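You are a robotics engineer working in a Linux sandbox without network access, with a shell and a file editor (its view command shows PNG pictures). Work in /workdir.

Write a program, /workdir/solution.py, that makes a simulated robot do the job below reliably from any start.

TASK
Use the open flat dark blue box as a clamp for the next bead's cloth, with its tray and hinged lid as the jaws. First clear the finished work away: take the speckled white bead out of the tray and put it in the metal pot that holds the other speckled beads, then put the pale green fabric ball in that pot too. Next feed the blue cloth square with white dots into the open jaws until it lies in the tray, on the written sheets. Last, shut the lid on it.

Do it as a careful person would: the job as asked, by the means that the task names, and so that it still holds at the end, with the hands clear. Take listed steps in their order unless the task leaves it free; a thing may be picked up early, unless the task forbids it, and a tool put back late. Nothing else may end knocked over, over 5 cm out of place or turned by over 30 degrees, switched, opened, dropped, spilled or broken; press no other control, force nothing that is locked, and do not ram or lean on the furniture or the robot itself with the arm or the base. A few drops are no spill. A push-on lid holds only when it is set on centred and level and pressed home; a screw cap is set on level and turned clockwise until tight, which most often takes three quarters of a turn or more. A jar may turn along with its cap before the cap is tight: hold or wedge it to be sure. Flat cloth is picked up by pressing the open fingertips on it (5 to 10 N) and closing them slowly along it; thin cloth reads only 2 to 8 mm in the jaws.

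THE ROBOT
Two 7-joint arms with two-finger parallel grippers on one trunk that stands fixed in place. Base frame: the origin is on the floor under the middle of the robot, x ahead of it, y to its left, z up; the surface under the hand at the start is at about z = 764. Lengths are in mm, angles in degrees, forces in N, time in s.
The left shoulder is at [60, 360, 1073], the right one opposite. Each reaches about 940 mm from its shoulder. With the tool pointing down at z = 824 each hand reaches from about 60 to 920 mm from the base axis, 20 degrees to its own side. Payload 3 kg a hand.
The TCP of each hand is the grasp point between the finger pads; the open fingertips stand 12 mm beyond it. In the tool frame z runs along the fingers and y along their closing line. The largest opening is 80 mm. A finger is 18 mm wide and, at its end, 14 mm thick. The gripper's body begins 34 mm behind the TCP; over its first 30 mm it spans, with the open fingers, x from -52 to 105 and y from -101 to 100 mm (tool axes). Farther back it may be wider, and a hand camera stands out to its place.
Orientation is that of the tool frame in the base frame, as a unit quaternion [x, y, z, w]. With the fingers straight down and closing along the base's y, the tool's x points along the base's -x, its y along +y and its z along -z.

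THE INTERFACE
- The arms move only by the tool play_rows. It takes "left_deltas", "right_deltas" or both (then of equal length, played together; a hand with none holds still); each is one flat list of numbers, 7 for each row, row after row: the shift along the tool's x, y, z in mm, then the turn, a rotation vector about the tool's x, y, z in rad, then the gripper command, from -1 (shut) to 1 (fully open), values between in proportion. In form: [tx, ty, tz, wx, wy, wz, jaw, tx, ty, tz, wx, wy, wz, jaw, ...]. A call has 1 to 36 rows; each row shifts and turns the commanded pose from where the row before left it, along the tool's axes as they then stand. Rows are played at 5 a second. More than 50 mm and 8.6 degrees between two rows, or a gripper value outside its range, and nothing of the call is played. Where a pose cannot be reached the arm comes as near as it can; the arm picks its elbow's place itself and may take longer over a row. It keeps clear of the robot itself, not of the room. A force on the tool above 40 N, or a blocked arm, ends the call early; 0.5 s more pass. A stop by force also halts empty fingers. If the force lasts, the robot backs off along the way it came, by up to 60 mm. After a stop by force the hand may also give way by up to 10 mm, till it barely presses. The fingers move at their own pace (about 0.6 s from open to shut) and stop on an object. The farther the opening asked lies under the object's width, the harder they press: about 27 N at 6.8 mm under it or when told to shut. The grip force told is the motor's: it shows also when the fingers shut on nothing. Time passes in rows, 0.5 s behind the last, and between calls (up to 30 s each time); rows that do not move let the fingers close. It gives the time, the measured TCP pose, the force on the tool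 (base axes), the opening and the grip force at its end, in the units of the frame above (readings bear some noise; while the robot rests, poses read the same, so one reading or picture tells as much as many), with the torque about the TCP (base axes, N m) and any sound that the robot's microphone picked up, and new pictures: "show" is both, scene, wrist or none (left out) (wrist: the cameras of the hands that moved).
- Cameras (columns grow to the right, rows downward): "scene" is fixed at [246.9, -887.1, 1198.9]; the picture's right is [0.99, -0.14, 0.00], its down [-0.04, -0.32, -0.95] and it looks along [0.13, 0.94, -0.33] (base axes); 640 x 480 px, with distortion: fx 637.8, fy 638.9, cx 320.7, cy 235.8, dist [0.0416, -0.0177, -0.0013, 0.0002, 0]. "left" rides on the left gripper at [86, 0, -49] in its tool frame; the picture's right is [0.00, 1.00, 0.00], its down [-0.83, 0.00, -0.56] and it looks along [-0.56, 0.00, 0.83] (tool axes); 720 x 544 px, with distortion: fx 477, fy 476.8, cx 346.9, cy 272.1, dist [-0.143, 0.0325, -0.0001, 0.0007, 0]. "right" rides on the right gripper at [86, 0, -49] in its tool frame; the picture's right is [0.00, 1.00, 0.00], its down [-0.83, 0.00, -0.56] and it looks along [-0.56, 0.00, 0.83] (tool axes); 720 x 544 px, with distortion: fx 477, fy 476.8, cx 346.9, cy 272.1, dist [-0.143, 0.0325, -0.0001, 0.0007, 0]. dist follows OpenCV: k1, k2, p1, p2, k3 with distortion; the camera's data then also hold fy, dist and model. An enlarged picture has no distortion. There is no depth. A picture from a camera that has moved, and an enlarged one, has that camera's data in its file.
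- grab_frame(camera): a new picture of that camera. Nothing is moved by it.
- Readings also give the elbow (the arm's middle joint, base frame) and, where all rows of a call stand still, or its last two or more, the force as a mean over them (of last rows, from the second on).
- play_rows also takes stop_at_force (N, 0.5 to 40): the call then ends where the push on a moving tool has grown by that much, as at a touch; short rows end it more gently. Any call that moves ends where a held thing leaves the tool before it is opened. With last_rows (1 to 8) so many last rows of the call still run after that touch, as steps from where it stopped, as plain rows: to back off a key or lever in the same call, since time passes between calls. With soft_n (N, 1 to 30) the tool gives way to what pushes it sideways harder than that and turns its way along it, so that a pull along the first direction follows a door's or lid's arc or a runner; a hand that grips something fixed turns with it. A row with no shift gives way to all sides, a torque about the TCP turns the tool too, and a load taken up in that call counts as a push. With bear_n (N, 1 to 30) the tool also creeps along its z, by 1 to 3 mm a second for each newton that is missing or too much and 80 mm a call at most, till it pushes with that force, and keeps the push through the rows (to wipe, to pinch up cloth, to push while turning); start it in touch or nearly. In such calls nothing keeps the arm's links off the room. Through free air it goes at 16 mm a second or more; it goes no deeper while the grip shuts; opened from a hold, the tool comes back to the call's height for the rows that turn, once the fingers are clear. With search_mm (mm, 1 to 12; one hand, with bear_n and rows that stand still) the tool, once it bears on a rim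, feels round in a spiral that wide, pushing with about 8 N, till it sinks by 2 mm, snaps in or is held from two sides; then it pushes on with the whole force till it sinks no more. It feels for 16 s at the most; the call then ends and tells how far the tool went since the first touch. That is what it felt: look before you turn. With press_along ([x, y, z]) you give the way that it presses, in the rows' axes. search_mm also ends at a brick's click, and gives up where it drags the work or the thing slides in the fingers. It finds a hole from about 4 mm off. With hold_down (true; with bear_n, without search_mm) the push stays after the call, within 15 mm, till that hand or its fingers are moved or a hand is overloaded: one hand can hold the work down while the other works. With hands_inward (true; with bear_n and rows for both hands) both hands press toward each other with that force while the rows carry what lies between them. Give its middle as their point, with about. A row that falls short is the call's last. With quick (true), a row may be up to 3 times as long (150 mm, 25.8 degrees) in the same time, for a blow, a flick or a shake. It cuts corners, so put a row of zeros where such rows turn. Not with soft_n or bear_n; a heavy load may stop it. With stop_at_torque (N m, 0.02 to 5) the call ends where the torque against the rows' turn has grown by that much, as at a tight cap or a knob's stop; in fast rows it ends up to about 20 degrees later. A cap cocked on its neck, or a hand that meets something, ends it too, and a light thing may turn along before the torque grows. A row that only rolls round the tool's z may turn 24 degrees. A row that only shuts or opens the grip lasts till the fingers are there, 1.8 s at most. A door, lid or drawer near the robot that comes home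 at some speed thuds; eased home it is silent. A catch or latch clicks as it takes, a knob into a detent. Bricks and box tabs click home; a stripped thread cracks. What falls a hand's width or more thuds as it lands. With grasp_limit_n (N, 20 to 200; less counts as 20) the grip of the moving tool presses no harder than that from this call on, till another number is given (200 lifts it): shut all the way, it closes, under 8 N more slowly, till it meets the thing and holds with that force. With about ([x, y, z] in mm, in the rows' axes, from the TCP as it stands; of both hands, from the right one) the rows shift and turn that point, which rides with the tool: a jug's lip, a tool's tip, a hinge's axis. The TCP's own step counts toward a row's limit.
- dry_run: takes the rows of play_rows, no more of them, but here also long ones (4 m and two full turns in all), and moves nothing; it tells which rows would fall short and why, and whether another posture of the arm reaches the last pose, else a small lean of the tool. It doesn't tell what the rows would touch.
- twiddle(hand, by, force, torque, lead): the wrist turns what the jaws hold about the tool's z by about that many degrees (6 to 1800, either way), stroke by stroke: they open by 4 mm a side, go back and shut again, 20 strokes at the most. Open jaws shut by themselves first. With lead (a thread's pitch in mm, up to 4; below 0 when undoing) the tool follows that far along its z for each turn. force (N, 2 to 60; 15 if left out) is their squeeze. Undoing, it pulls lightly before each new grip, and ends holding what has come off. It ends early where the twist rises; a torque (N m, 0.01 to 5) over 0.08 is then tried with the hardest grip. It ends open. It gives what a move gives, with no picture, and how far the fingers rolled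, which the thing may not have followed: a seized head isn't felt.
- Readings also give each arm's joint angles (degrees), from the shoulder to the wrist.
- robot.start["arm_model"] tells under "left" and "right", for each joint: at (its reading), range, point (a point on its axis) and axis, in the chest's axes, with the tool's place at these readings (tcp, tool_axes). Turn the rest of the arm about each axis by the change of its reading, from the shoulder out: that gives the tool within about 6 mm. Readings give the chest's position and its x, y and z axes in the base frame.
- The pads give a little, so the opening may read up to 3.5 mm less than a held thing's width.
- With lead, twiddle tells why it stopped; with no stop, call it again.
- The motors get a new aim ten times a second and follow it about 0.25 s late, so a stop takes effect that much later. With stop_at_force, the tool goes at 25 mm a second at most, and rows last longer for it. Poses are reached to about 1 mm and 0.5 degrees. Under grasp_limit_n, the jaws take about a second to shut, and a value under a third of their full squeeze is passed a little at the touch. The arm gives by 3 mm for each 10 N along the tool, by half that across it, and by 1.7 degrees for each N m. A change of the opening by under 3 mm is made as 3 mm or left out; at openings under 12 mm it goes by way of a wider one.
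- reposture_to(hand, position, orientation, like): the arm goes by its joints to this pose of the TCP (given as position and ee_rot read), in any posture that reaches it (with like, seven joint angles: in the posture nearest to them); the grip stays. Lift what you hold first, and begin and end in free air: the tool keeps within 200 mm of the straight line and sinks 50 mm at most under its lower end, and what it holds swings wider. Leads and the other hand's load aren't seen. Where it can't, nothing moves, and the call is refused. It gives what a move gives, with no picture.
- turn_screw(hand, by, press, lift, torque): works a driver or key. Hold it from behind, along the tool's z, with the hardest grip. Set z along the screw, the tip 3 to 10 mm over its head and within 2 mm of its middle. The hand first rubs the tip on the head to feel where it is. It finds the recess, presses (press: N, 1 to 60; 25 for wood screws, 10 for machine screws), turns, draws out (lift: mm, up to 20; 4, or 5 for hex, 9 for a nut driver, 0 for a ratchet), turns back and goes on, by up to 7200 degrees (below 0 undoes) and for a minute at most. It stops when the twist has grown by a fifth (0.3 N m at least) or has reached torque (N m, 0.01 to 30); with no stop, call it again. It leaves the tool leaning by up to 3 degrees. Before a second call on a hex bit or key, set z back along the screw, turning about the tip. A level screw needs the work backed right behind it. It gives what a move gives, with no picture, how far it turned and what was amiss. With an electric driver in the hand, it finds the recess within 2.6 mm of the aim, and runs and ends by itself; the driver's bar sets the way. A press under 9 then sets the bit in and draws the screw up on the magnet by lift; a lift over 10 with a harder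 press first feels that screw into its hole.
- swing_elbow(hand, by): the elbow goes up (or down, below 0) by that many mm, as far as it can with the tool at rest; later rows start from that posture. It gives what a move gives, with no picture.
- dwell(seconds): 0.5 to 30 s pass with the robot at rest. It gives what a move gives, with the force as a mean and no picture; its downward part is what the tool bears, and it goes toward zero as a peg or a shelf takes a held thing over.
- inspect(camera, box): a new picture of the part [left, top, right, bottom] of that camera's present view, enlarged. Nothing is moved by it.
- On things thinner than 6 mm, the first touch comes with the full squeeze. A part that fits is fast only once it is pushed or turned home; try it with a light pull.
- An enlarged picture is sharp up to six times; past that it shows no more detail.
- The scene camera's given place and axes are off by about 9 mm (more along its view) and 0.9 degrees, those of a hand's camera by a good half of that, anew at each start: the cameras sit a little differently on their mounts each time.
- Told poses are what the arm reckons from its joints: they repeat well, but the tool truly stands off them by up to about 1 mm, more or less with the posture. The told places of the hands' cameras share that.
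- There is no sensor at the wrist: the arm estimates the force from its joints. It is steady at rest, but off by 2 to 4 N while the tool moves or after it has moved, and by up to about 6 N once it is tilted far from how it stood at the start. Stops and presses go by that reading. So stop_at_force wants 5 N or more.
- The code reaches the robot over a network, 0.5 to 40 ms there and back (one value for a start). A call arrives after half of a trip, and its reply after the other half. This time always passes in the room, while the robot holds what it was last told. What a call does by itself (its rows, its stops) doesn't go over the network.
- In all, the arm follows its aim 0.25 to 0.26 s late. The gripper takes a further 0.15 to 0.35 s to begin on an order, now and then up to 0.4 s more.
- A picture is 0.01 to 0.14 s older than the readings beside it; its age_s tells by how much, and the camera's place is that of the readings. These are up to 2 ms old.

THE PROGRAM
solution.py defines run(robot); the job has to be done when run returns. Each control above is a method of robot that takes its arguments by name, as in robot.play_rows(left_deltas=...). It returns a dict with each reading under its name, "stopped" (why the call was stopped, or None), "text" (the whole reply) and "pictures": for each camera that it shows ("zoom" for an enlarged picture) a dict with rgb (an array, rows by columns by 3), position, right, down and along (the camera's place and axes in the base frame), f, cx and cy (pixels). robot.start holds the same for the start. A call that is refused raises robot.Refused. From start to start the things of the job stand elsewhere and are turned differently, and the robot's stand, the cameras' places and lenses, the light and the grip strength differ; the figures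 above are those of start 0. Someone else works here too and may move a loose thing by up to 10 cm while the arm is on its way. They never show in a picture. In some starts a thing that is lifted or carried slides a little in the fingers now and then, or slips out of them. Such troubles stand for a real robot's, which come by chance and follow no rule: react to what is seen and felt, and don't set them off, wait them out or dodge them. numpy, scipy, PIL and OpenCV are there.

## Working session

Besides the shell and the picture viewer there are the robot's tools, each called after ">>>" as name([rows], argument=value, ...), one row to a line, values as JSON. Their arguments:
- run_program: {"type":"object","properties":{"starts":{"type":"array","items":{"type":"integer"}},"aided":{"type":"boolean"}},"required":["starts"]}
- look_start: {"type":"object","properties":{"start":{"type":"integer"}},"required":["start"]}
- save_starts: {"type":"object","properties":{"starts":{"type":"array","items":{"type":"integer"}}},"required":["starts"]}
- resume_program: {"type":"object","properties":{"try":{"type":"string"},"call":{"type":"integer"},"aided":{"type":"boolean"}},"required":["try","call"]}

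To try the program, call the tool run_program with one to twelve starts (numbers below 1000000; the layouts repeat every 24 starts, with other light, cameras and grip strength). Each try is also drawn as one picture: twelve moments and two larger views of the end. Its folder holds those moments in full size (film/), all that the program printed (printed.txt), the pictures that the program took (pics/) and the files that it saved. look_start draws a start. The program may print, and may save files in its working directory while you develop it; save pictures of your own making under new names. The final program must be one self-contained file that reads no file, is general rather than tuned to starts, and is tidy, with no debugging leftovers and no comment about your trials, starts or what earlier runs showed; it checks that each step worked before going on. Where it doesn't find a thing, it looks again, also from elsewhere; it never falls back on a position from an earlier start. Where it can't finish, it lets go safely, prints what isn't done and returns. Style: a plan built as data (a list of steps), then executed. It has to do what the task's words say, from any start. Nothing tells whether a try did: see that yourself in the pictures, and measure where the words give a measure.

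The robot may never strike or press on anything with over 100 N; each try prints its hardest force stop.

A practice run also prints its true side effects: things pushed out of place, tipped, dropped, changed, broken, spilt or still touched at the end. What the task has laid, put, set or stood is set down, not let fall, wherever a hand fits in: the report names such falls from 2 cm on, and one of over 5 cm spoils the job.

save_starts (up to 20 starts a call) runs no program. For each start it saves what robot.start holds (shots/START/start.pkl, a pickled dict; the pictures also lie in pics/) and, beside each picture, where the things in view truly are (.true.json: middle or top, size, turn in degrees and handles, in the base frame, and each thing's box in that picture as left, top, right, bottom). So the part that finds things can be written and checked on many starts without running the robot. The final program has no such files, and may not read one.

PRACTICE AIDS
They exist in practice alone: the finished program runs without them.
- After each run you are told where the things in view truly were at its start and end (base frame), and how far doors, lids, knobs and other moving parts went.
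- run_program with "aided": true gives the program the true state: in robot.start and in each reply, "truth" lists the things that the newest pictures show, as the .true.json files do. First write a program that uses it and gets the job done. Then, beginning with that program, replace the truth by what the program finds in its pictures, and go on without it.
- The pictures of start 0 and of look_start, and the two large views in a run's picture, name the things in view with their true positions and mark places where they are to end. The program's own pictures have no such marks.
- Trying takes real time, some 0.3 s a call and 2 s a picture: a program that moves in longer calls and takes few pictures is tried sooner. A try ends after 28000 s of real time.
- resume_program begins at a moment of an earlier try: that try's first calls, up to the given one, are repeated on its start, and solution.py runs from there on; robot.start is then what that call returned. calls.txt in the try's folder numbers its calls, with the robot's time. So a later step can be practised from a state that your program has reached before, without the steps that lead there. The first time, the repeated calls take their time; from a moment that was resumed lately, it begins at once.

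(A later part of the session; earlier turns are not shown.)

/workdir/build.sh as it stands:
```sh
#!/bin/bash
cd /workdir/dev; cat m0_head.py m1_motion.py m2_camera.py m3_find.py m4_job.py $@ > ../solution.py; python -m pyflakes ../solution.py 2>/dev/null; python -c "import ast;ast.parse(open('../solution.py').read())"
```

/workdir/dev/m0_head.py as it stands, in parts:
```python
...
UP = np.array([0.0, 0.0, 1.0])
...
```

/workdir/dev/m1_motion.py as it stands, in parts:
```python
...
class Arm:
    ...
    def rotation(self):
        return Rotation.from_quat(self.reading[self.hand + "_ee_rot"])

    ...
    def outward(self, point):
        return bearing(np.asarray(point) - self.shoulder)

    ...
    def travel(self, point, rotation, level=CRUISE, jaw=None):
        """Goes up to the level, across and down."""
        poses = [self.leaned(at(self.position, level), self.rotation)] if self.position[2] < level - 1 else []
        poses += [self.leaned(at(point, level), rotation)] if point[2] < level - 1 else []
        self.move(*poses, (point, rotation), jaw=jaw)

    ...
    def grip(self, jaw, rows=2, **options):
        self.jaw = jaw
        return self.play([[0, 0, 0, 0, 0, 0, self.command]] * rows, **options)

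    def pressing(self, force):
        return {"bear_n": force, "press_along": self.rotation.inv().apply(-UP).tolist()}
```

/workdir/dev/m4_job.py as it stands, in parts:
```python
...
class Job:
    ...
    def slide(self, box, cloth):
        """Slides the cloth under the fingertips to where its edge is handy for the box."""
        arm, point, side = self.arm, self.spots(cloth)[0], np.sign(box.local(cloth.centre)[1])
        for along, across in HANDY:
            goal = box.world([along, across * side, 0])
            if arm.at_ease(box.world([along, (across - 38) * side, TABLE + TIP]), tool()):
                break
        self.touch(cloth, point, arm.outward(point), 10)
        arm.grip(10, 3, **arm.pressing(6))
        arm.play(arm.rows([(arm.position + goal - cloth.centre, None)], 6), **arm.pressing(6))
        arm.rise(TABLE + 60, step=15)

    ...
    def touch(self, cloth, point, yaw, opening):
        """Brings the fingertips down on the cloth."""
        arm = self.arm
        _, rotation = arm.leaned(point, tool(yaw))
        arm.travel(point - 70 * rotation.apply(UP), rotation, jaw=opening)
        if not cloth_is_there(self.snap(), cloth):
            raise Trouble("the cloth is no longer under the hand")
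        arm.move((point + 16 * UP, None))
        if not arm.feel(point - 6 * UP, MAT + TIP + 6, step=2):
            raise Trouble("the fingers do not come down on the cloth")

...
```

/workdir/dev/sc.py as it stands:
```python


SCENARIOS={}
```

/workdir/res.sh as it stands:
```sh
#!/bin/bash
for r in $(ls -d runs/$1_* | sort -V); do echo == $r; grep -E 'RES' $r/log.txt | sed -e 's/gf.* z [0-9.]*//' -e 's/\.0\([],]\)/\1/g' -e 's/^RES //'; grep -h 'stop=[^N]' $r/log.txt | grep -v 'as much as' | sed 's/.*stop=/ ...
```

```bash
cd /workdir && ./res.sh 036; grep -A26 'RES pinch' runs/036_start67/log.txt | cut -c1-160; grep -B8 'RES pinch' runs/036_start67/log.txt | cut -c1-160; python - <<'E'
from PIL import Image, ImageDraw
import json,glob
W,H=480,363
im=Image.new('RGB',(W*4,H*4))
for r,s in enumerate((19,43,67,91)):
    fs=sorted(glob.glob(f'/workdir/runs/036_start{s}/pics/*_right.png'))[-6:-2]
    for i,f in enumerate(fs):
        a=Image.open(f).convert('RGB').resize((W,H))
        ImageDraw.Draw(a).text((4,4),f'{s} '+f[-13:],fill='yellow')
        im.paste(a,(i*W,r*H))
im.save('v/a.png')
E
```

```text
== runs/036_start19
MOVED dotted cloth [369.4 393. ] 4.2 was [371.9 437.5]
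pinch [372.6 349.1] 4 41 gap 1.9
tail 6.2
in tray True 0.77 [53.8 53. ] (0.92, 778.0)
lid felt at 785.9
The job is done.
== runs/036_start43
MOVED dotted cloth [368.6 394.9] 4.2 was [369.6 438.6]
pinch [371.9 351. ] 4 41 gap 1.7
tail 4.2
in tray True 0.77 [54.4 54.6] (0.92, 778.0)
lid felt at 786.2
The job is done.
== runs/036_start67
MOVED dotted cloth [367.9 391.3] 4.0 was [371.2 438.1]
pinch [370.7 352.1] 4 41 gap 1.4
tail None
in tray True 0.41 [46. 66.] (0.54, 789.0)
lid felt at 786.0
The job is done.
== runs/036_start91
MOVED dotted cloth [366.8 394.1] 3.9 was [368.8 441.2]
pinch [369.8 350.3] 4 41 gap 1.7
tail -1.9
in tray True 0.74 [59.2 54.6] (0.89, 778.0)
lid felt at 786.2
The job is done.
RES pinch [370.7 352.1] 4 41 gap 1.4
65 t=114.9 _pp/carry/draw_in r [371.3 339.6 829.7] gap 1.3 F [ 0.2  0.9 -2.2] stop=None
66 t=116.2 _pp/carry/draw_in r [414.6 335.5 831.2] gap 1.3 F [-0.1  0.5 -0.4] stop=None
67 t=117.3 _pp/carry/draw_in r [412.3 302.7 831.4] gap 1.3 F [-0.2  0.  -1.3] stop=None
68 snap ['draw_in', 'feed_cloth', '_feed'] []
RES tail None
69 t=119.2 _pp/carry/draw_in r [411.5 232.8 831. ] gap 1.3 F [-1.1  1.   0.3] stop=None
70 t=121.2 _pp/carry/lay_down r [413.6 191.8 783.3] gap 1.3 F [ 0.4 -0.7 -0.6] stop=None
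71 t=122.5 _pp/grip/lay_down r [413.1 191.8 783.1] gap 16.2 F [ 0.5  0.7 -1.1] stop=None
72 t=123.8 _pp/move/rise r [413.  191.8 811.9] gap 16.2 F [ 1.  -0.6 -2.7] stop=None
73 t=125.9 _pp/move/travel r [452.8 218.9 963.7] gap 80.0 F [-1.2 -0.3 -0.5] stop=None
74 snap ['look_at', 'find', '_f'] []
found open box [411.9 218.5] 0.0 was [411.6 218.5]
RES in tray True 0.41 [46. 66.] (0.54, 789.0)
75 t=127.2 _pp/move/travel r [452.3 218.6 963.8] gap 80.0 F [ 0.5  0.  -0.7] stop=None
76 snap ['look_at', 'find', '_f'] []
found open box [411.7 218.3] -0.0 was [411.9 218.5]
77 t=130.5 _pp/move/travel r [527.6 218.2 961.1] gap 40.0 F [ 0.7  0.8 -1.3] stop=None
78 snap ['shut_lid', 'carry_out', 'run'] []
79 t=133.8 _pp/move/shut_lid r [526.  218.3 899.5] gap 40.0 F [ 1.3 -0.7 -0.7] stop=None
80 t=136.6 _pp/move/shut_lid r [410.6 217.2 888.3] gap 20.0 F [ 0.8  1.6 -0.7] stop=None
81 t=138.1 _pp/grip/shut_lid r [410.3 217.5 888.4] gap 70.1 F [ 0.3  0.6 -0.4] stop=None
82 t=140.4 _pp/move/shut_lid r [369.5 218.2 809.9] gap 70.1 F [ 0.9  0.2 -0.1] stop=None
83 t=142.3 _pp/move/shut_lid r [349.3 218.2 809.5] gap 70.1 F [ 2.  -0.2 -2. ] stop=None
84 t=143.4 _pp/move/shut_lid r [334.9 218.2 849.6] gap 70.1 F [ 0.8  0.5 -0.1] stop=None
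85 t=145.1 _pp/move/press_lid r [361.5 217.7 803.9] gap 0.0 F [ 0.8 -0.1 -1.2] stop=None
86 t=147.9 _pp/feel/g r [361.1 218.8 786. ] gap 0.0 F [-0.8  0.1  0.4] stop=stopped in row 11 (right hand): the force on the tool changed by as much as was aske
57 t=104.2 _pp/move/travel r [371.3 352.5 841.2] gap 44.9 F [ 0.9  0.  -1.6] stop=None
58 snap ['touch', 'pinch', '_p'] []
59 t=105.2 _pp/move/touch r [370.5 353.  789. ] gap 41.0 F [-0.3  1.2 -0.4] stop=None
60 t=107.8 _pp/feel/touch r [370.9 351.8 773.2] gap 41.0 F [ 0.  -0.6 -0.5] stop=stopped in row 11 (right hand): the force on the tool changed by as much as was
61 t=109.4 _pp/grip/pinch r [371.8 353.7 772.6] gap 40.6 F [-2.5 -3.7 17.3] stop=None
62 t=110.7 _pp/grip/pinch r [372.  355.3 772.9] gap 1.6 F [-2.2  0.  19.5] stop=None
63 t=111.6 _pp/grip/pinch r [372.  355.3 772.9] gap 1.6 F [-1.9  0.6 18.9] stop=None
64 t=112.8 _pp/pinch/_p r [371.1 351.4 773.2] gap 1.4 F [-1.   1.6  2.1] stop=None
RES pinch [370.7 352.1] 4 41 gap 1.4
```

View /workdir/v/a.png

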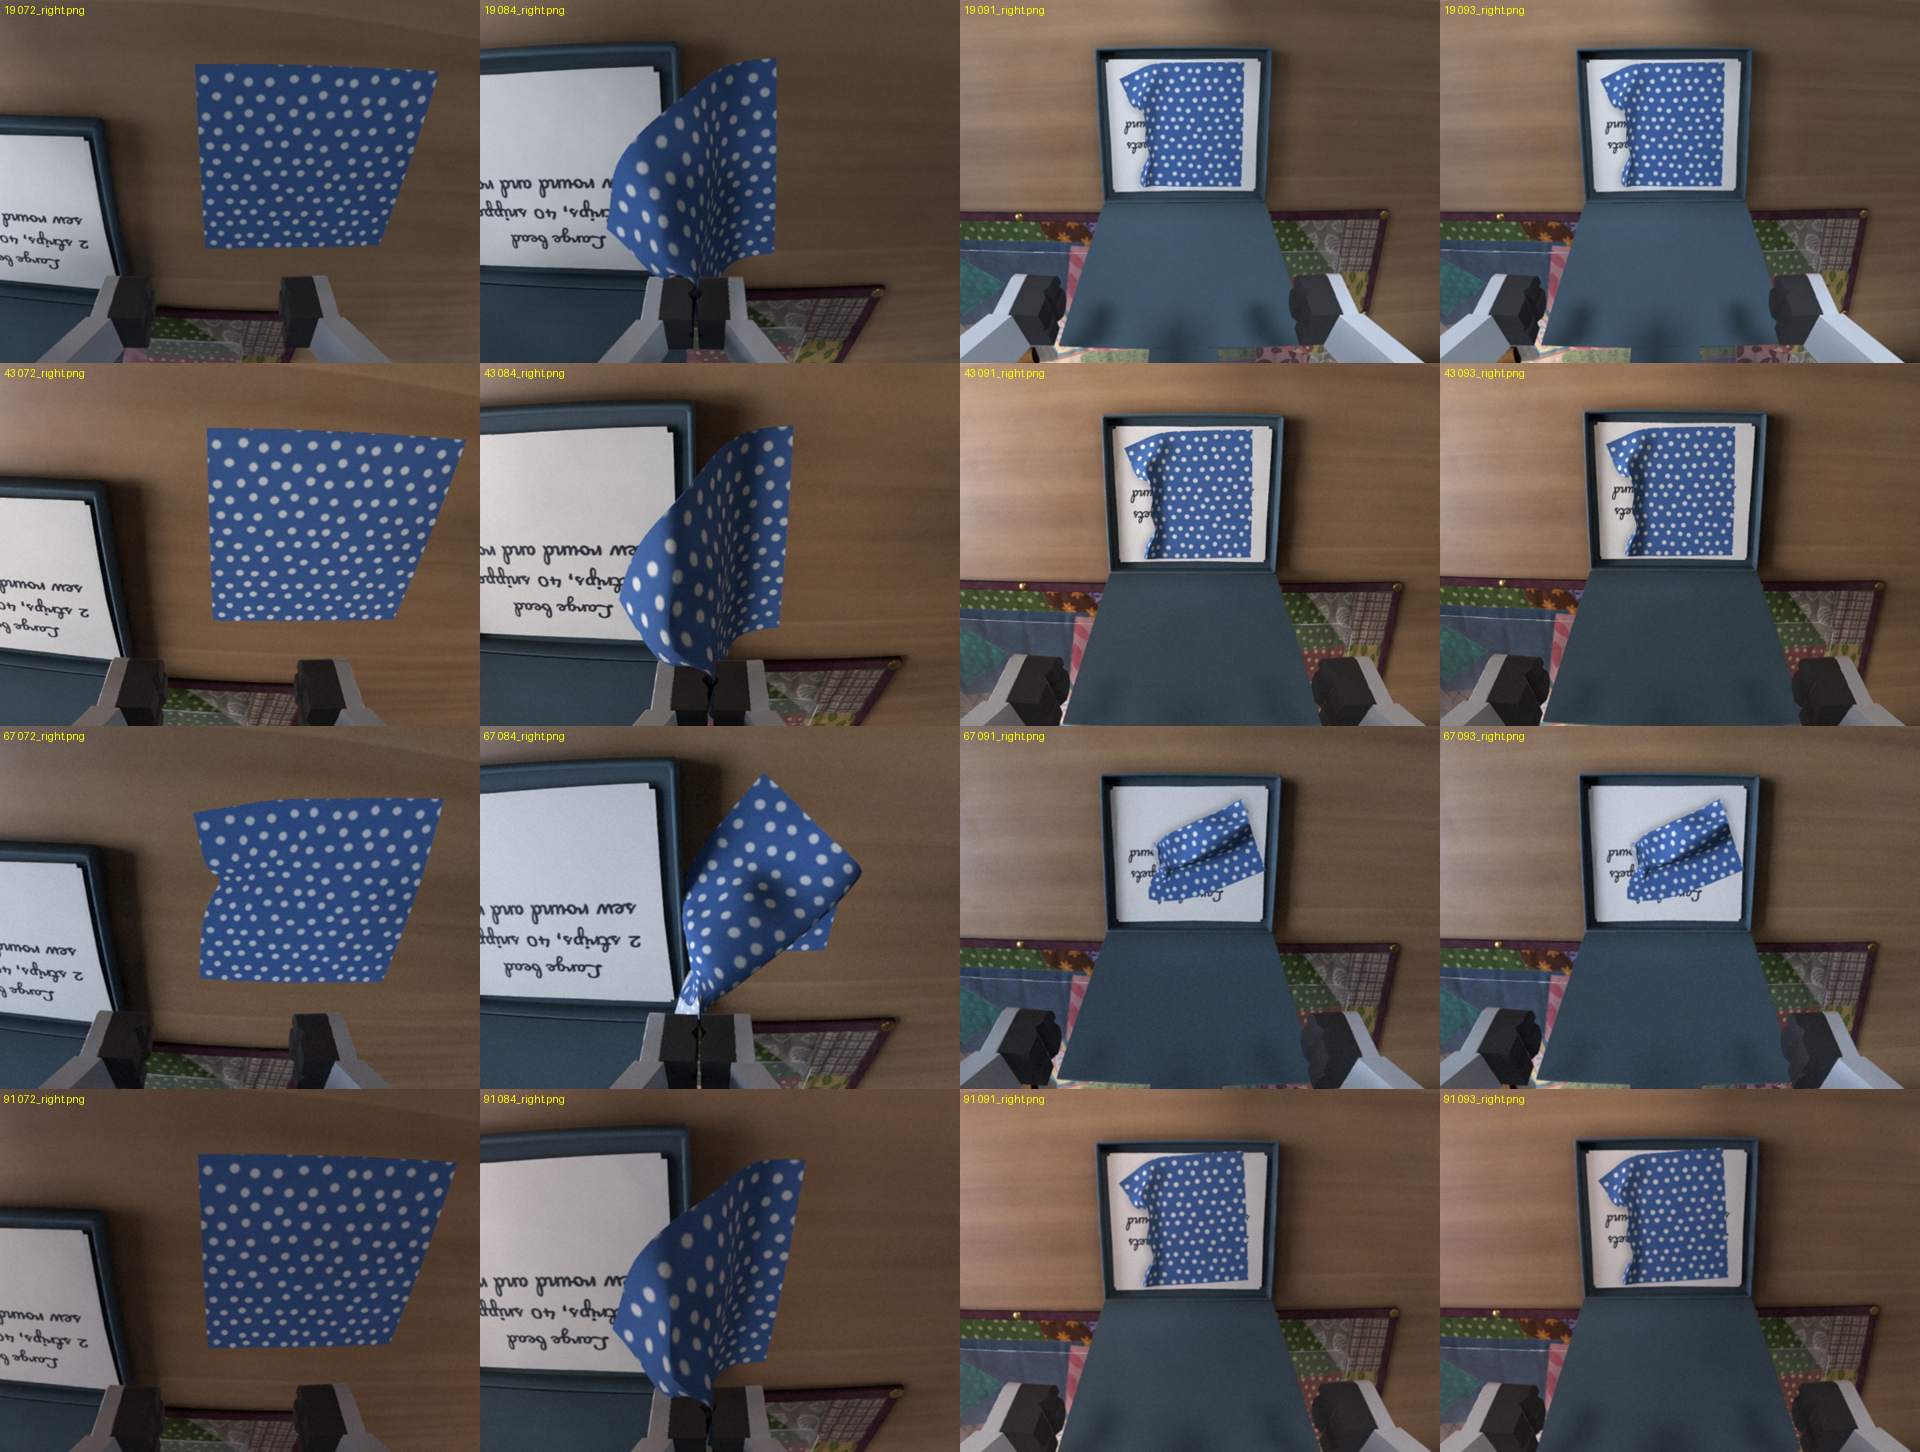

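```bash
cd /workdir && for s in 19 43 67 91; do echo == $s;  grep -m1 -A11 'found dotted cloth' runs/036_start$s/log.txt | cut -c1-120; done; python - <<'E'
from PIL import Image, ImageDraw
import json,glob
fs=sorted(glob.glob('/workdir/runs/036_start67/pics/*_right.png'))[-10:-6]
im=Image.new('RGB',(1440,1088))
for i,f in enumerate(fs):
    a=Image.open(f).convert('RGB')
    ImageDraw.Draw(a).text((4,4),f[-13:],fill='yellow')
    im.paste(a,((i%2)*720,(i//2)*544))
im.save('v/a.png')
E
```

```text
== 19
found dotted cloth [371.9 437.5] 4.1 was [371.1 433.4]
46 t=90.1 _pp/move/travel r [348.4 395.  838.3] gap 44.0 F [0.9 0.6 0.4] stop=None
47 snap ['touch', 'slide', 'feed_cloth'] []
48 t=91.1 _pp/move/touch r [356.2 414.1 788.5] gap 14.1 F [ 0.9 -0.9  0.5] stop=None
49 t=93.6 _pp/feel/touch r [355.7 413.8 775.4] gap 10.0 F [ 0.6 -1.   1.8] stop=stopped in row 10 (right hand): the forc
50 t=94.8 _pp/grip/slide r [355.8 414.  775.3] gap 10.0 F [ 0.6 -2.   5.4] stop=None
51 t=96.9 _pp/slide/feed_cloth r [352.8 368.7 775.1] gap 10.0 F [1.6 1.7 6.9] stop=None
52 t=98.1 _pp/move/rise r [353.1 367.3 815.3] gap 10.0 F [ 0.9 -1.1  0.6] stop=None
53 t=99.8 _pp/move/travel r [346.2 373.2 961. ] gap 79.5 F [ 1.3 -0.2 -1.4] stop=None
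54 snap ['look_at', 'find', '_f'] []
55 t=102.8 _pp/move/travel r [300.9 393.2 959.8] gap 79.5 F [ 2.  -0.7 -0.8] stop=None
56 snap ['look_at', 'find', '_f'] []
== 43
found dotted cloth [369.6 438.6] 4.0 was [370.4 428.2]
46 t=89.2 _pp/move/travel r [346.4 396.6 840.3] gap 43.9 F [ 0.7 -0.8  2.1] stop=None
47 snap ['touch', 'slide', 'feed_cloth'] []
48 t=90.2 _pp/move/touch r [353.  413.9 786.6] gap 13.9 F [ 0.8 -1.   1.1] stop=None
49 t=92.7 _pp/feel/touch r [353.7 415.4 775.7] gap 9.9 F [1.  0.3 1. ] stop=stopped in row 10 (right hand): the force on
50 t=93.8 _pp/grip/slide r [354.  415.7 775.6] gap 9.9 F [ 0.6 -1.8  5.1] stop=None
51 t=95.9 _pp/slide/feed_cloth r [352.2 370.9 775.6] gap 9.9 F [1.  1.2 7.4] stop=None
52 t=97.1 _pp/move/rise r [351.9 369.1 815.9] gap 9.9 F [ 1.7 -1.   0.5] stop=None
53 t=98.9 _pp/move/travel r [345.2 375.4 960.7] gap 80.0 F [ 1.1 -0.5  0.1] stop=None
54 snap ['look_at', 'find', '_f'] []
55 t=102.5 _pp/move/travel r [298.6 394.8 959.5] gap 80.0 F [ 0.4 -0.6  1.1] stop=None
56 snap ['look_at', 'find', '_f'] []
== 67
found dotted cloth [371.2 438.1] 4.0 was [371.5 430.3]
46 t=89.8 _pp/move/travel r [348.7 396.3 839.4] gap 60.1 F [ 0.2  0.1 -0.1] stop=None
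47 snap ['touch', 'slide', 'feed_cloth'] []
48 t=90.8 _pp/move/touch r [354.9 413.3 788.2] gap 40.0 F [ 0.7 -0.5  0.7] stop=None
49 t=93.3 _pp/feel/touch r [355.1 414.6 775.1] gap 7.9 F [1.1 0.3 0. ] stop=stopped in row 10 (right hand): the force on
50 t=94.6 _pp/grip/slide r [355.4 415.  775. ] gap 8.1 F [-0.1 -1.7  7.2] stop=None
51 t=96.7 _pp/slide/feed_cloth r [352.9 370.8 774.9] gap 8.5 F [0.2 4.  6.9] stop=None
52 t=98.1 _pp/move/rise r [352.5 368.5 815.5] gap 8.5 F [ 0.8  0.4 -1. ] stop=None
53 t=99.6 _pp/move/travel r [346.7 373.8 959.8] gap 80.0 F [ 1.4  1.6 -0.1] stop=None
54 snap ['look_at', 'find', '_f'] []
55 t=102.1 _pp/move/travel r [298.3 390.8 960.1] gap 80.0 F [0.4 1.1 0.3] stop=None
56 snap ['look_at', 'find', '_f'] []
== 91
found dotted cloth [368.8 441.2] 4.1 was [369.8 429.9]
46 t=87.3 _pp/move/travel r [361.9 391.4 839.8] gap 39.8 F [ 0.7  1.5 -0.2] stop=None
47 snap ['touch', 'slide', 'feed_cloth'] []
48 t=88.3 _pp/move/touch r [367.8 409.1 788.9] gap 9.8 F [ 0.2  0.5 -0.3] stop=None
49 t=90.8 _pp/feel/touch r [369.8 409.4 775.4] gap 9.8 F [0.3 1.7 0.6] stop=stopped in row 10 (right hand): the force on
50 t=91.9 _pp/grip/slide r [369.3 409.6 775.3] gap 9.8 F [-1.5 -1.   6.8] stop=None
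51 t=94.0 _pp/slide/feed_cloth r [367.7 362.9 775.2] gap 9.8 F [0.  2.8 4.6] stop=None
52 t=95.1 _pp/move/rise r [367.6 362.  815.1] gap 9.8 F [-0.2  1.5 -1.3] stop=None
53 t=97.5 _pp/move/travel r [344.2 376.3 959.3] gap 80.1 F [-1.   0.9 -0.5] stop=None
54 snap ['look_at', 'find', '_f'] []
55 t=101.1 _pp/move/travel r [305.2 391.5 959.9] gap 80.1 F [ 0.1  1.2 -0.5] stop=None
56 snap ['look_at', 'find', '_f'] []
```

View /workdir/v/a.png

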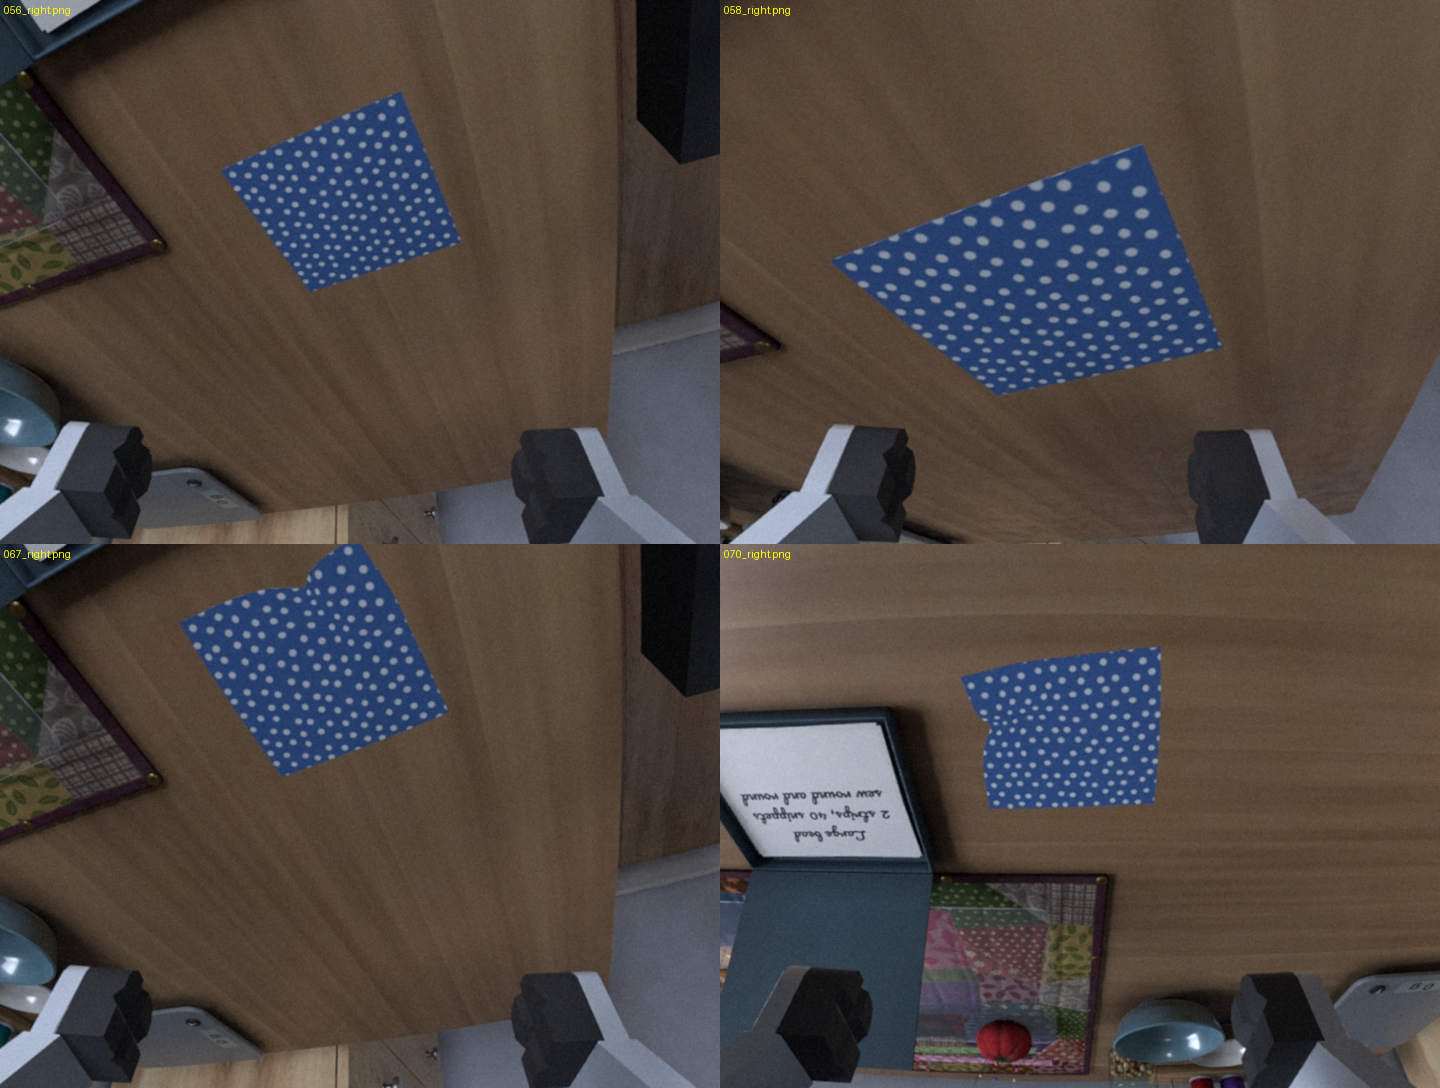

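```bash
cd /workdir && for r in 036_start19 036_start43 036_start91 030_start100 030_start105 030_start97 030_start99; do echo == $r; grep -m1 -B8 'RES pinch' runs/$r/log.txt | cut -c1-110; done; for s in 12 13 14 15; do echo $s; sed -n 45,56p runs/033_start$s/calls.txt | tr '\n' ';'; echo; done
```

```text
== 036_start19
57 t=104.8 _pp/move/travel r [372.5 349.4 842.2] gap 43.7 F [ 0.7 -0.4  0. ] stop=None
58 snap ['touch', 'pinch', '_p'] []
59 t=105.7 _pp/move/touch r [372.1 348.5 788.5] gap 40.7 F [ 0.1 -0.6  0.5] stop=None
60 t=108.5 _pp/feel/touch r [372.6 349.8 773.4] gap 40.3 F [ 0.5 -1.2  0.6] stop=stopped in row 11 (right hand
61 t=110.0 _pp/grip/pinch r [373.3 351.2 773. ] gap 40.3 F [-2.7 -6.3 18.1] stop=None
62 t=111.3 _pp/grip/pinch r [373.5 352.7 773.4] gap 1.9 F [ 0.5 -1.2 17.8] stop=None
63 t=112.3 _pp/grip/pinch r [373.5 352.7 773.4] gap 1.9 F [ 0.6 -1.2 17.8] stop=None
64 t=113.4 _pp/pinch/_p r [372.6 348.9 773.5] gap 1.9 F [1.4 1.  3.8] stop=None
RES pinch [372.6 349.1] 4 41 gap 1.9
== 036_start43
57 t=104.4 _pp/move/travel r [372.  351.6 842.6] gap 41.0 F [1.6 0.9 1.8] stop=None
58 snap ['touch', 'pinch', '_p'] []
59 t=105.4 _pp/move/touch r [373.1 350.5 787.9] gap 41.0 F [ 0.8 -1.5  0.6] stop=None
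60 t=108.1 _pp/feel/touch r [371.4 351.4 773.6] gap 41.0 F [ 1.2 -1.5  1.1] stop=stopped in row 11 (right hand
61 t=109.6 _pp/grip/pinch r [372.2 352.2 773.1] gap 40.7 F [-2.  -6.2 18.7] stop=None
62 t=111.0 _pp/grip/pinch r [372.1 353.9 773.3] gap 1.7 F [ 1.6  2.  18.2] stop=None
63 t=111.9 _pp/grip/pinch r [372.1 353.9 773.3] gap 1.7 F [ 1.5  2.  18.2] stop=None
64 t=113.0 _pp/pinch/_p r [371.4 350.3 774.3] gap 1.7 F [ 0.6 -0.2  0.3] stop=None
RES pinch [371.9 351. ] 4 41 gap 1.7
== 036_start91
57 t=103.5 _pp/move/travel r [370.6 350.3 843.1] gap 40.9 F [ 0.1  1.6 -1.5] stop=None
58 snap ['touch', 'pinch', '_p'] []
59 t=104.5 _pp/move/touch r [369.2 350.6 788.3] gap 40.9 F [-1.   0.3 -0.1] stop=None
60 t=107.0 _pp/feel/touch r [370.8 351.1 773.4] gap 40.9 F [-0.8  0.8  0.1] stop=stopped in row 10 (right hand
61 t=108.5 _pp/grip/pinch r [371.4 352.8 772.8] gap 40.0 F [-2.7 -2.8 18. ] stop=None
62 t=110.0 _pp/grip/pinch r [371.3 354.3 773.1] gap 1.7 F [-0.7  5.3 18.5] stop=None
63 t=110.9 _pp/grip/pinch r [371.3 354.3 773.1] gap 1.7 F [-0.9  5.3 18.3] stop=None
64 t=112.0 _pp/pinch/_p r [370.8 350.8 773.3] gap 1.7 F [1.1 1.2 1.2] stop=None
RES pinch [369.8 350.3] 4 41 gap 1.7
== 030_start100
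61 t=115.6 _pp/move/travel r [373.9 246.  840.4] gap 41.1 F [ 0.5 -0.9 -0.9] stop=None
62 snap ['touch', 'pinch', '_p'] []
63 t=116.6 _pp/move/touch r [375.8 245.4 788.5] gap 41.1 F [-1.7 -0.1 -3.3] stop=None
64 t=119.3 _pp/feel/touch r [375.1 245.1 773.6] gap 41.1 F [-0.6  0.3 -1.4] stop=stopped in row 11 (right hand
65 t=120.8 _pp/grip/pinch r [375.7 246.7 772.9] gap 40.8 F [-2.9 -4.8 18.2] stop=None
66 t=122.2 _pp/grip/pinch r [375.3 249.1 773.5] gap 1.8 F [-2.1  3.6 17.8] stop=None
67 t=123.1 _pp/grip/pinch r [375.3 249.1 773.5] gap 1.8 F [-2.1  3.5 17.7] stop=None
68 t=124.3 _pp/pinch/_p r [374.8 244.5 773.6] gap 1.8 F [-1.4  0.3 -1.4] stop=None
RES pinch [375.  244.7] 4 41 gap 1.8
== 030_start105
46 t=83.4 _pp/move/travel r [373.3 345.8 842.4] gap 41.1 F [0.3 0.4 2.4] stop=None
47 snap ['touch', 'pinch', '_p'] []
48 t=84.4 _pp/move/touch r [374.8 346.3 788.3] gap 41.1 F [ 0.6 -0.4  0.8] stop=None
49 t=86.8 _pp/feel/touch r [374.2 345.5 773.6] gap 41.1 F [-0.1  1.4  2.3] stop=stopped in row 10 (right hand)
50 t=88.3 _pp/grip/pinch r [374.9 347.5 772.9] gap 40.7 F [-1.3 -4.3 18. ] stop=None
51 t=89.9 _pp/grip/pinch r [374.4 348.6 773.3] gap 1.9 F [-0.3  1.2 18.6] stop=None
52 t=90.8 _pp/grip/pinch r [374.4 348.6 773.3] gap 1.9 F [-0.5  1.1 18.7] stop=None
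53 t=92.0 _pp/pinch/_p r [374.1 345.1 773.4] gap 1.9 F [0.7 1.9 2.1] stop=None
RES pinch [374.1 345.5] 4 41 gap 1.9
== 030_start97
46 t=86.2 _pp/move/travel r [372.2 249.3 841.2] gap 40.8 F [ 0.3  1.1 -1.1] stop=None
47 snap ['touch', 'pinch', '_p'] []
48 t=87.2 _pp/move/touch r [372.6 247.3 788.4] gap 40.8 F [-0.8 -0.7 -3.4] stop=None
49 t=89.8 _pp/feel/touch r [372.7 247.5 773.1] gap 40.7 F [ 0.9  0.4 -0.3] stop=stopped in row 11 (right hand)
50 t=91.3 _pp/grip/pinch r [373.1 248.7 772.8] gap 40.9 F [-1.4 -5.2 18.6] stop=None
51 t=92.8 _pp/grip/pinch r [372.7 251.1 773. ] gap 1.8 F [-1.4  0.4 18.7] stop=None
52 t=93.7 _pp/grip/pinch r [372.7 251.1 773. ] gap 1.8 F [-1.5  0.1 19. ] stop=None
53 t=94.8 _pp/pinch/_p r [372.2 247.8 773.3] gap 1.8 F [ 1.3  1.4 -2.2] stop=None
RES pinch [372.5 247.5] 4 41 gap 1.8
== 030_start99
46 t=91.5 _pp/move/travel r [369.9 293.  841.9] gap 56.1 F [ 0.   0.1 -1.2] stop=None
47 snap ['touch', 'pinch', '_p'] []
48 t=92.5 _pp/move/touch r [370.2 292.4 788.6] gap 56.1 F [-0.3 -0.9  0.1] stop=None
49 t=95.1 _pp/feel/touch r [370.6 292.1 773.2] gap 56.1 F [ 0.  -0.5  0.7] stop=stopped in row 11 (right hand)
50 t=96.7 _pp/grip/pinch r [371.  293.4 773.3] gap 56.3 F [-1.8 -3.6 18.5] stop=None
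51 t=102.4 _pp/grip/pinch r [371.5 294.2 773.2] gap 1.9 F [ 0.1 -2.9 17.9] stop=None
52 t=103.3 _pp/grip/pinch r [371.5 294.2 773.2] gap 1.9 F [ 0.1 -2.7 17.9] stop=None
53 t=104.5 _pp/pinch/_p r [370.1 291.9 773.4] gap 1.9 F [0.9 0.2 0.8] stop=None
RES pinch [370.2 291.9] -25 56 gap 1.9
12
45 87.0 s grab_frame;46 88.9 s play_rows;47 89.0 s grab_frame;48 89.9 s play_rows;49 92.7 s play_rows;50 94.2 s play_rows;51 95.7 s play_rows;52 96.6 s play_rows;53 97.9 s play_rows;54 100.0 s play_rows;55 101.3 s play_rows;56 102.4 s play_rows;
13
45 90.4 s grab_frame;46 92.3 s play_rows;47 92.3 s grab_frame;48 93.3 s play_rows;49 95.8 s play_rows;50 97.3 s play_rows;51 98.8 s play_rows;52 99.7 s play_rows;53 100.9 s play_rows;54 103.8 s play_rows;55 105.1 s play_rows;56 106.2 s play_rows;
14
45 87.5 s grab_frame;46 89.8 s play_rows;47 89.8 s grab_frame;48 90.7 s play_rows;49 93.2 s play_rows;50 94.7 s play_rows;51 96.2 s play_rows;52 97.1 s play_rows;53 98.2 s play_rows;54 100.3 s play_rows;55 101.6 s play_rows;56 102.8 s play_rows;
15
45 84.0 s grab_frame;46 86.3 s play_rows;47 86.3 s grab_frame;48 87.3 s play_rows;49 90.0 s play_rows;50 91.5 s play_rows;51 93.1 s play_rows;52 94.0 s play_rows;53 95.1 s play_rows;54 97.4 s play_rows;55 98.7 s play_rows;56 99.9 s play_rows;
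```

```bash
cd /workdir && python - <<'E'
p='dev/m4_job.py'
s=open(p).read()
old='''        arm.travel(point - 70 * rotation.apply(UP), rotation, jaw=opening)
        if not cloth_is_there'''
new='''        arm.travel(point - 70 * rotation.apply(UP), rotation, jaw=opening)
        arm.await_fingers()
        if not cloth_is_there'''
assert old in s
s=s.replace(old,new)
old='''        self.touch(cloth, point, arm.outward(point), 10)
        arm.grip(10, 3, **arm.pressing(6))
'''
new='''        self.touch(cloth, point, arm.outward(point), 14)
        arm.grip(arm.jaw, 3, **arm.pressing(6))
'''
assert old in s
s=s.replace(old,new)
open(p,'w').write(s)
p='dev/m1_motion.py'
s=open(p).read()
old='''    def pressing(self, force):
'''
new='''    def await_fingers(self):
        """Rests till the empty fingers stand at the opening asked."""
        for _ in range(4):
            if abs(self.gap - self.jaw) > 3:
                self.grip(self.jaw)

'''+old
assert old in s
s=s.replace(old,new)
open(p,'w').write(s)
E
./build.sh sc.py h1.py
```

```text
(no output)
```

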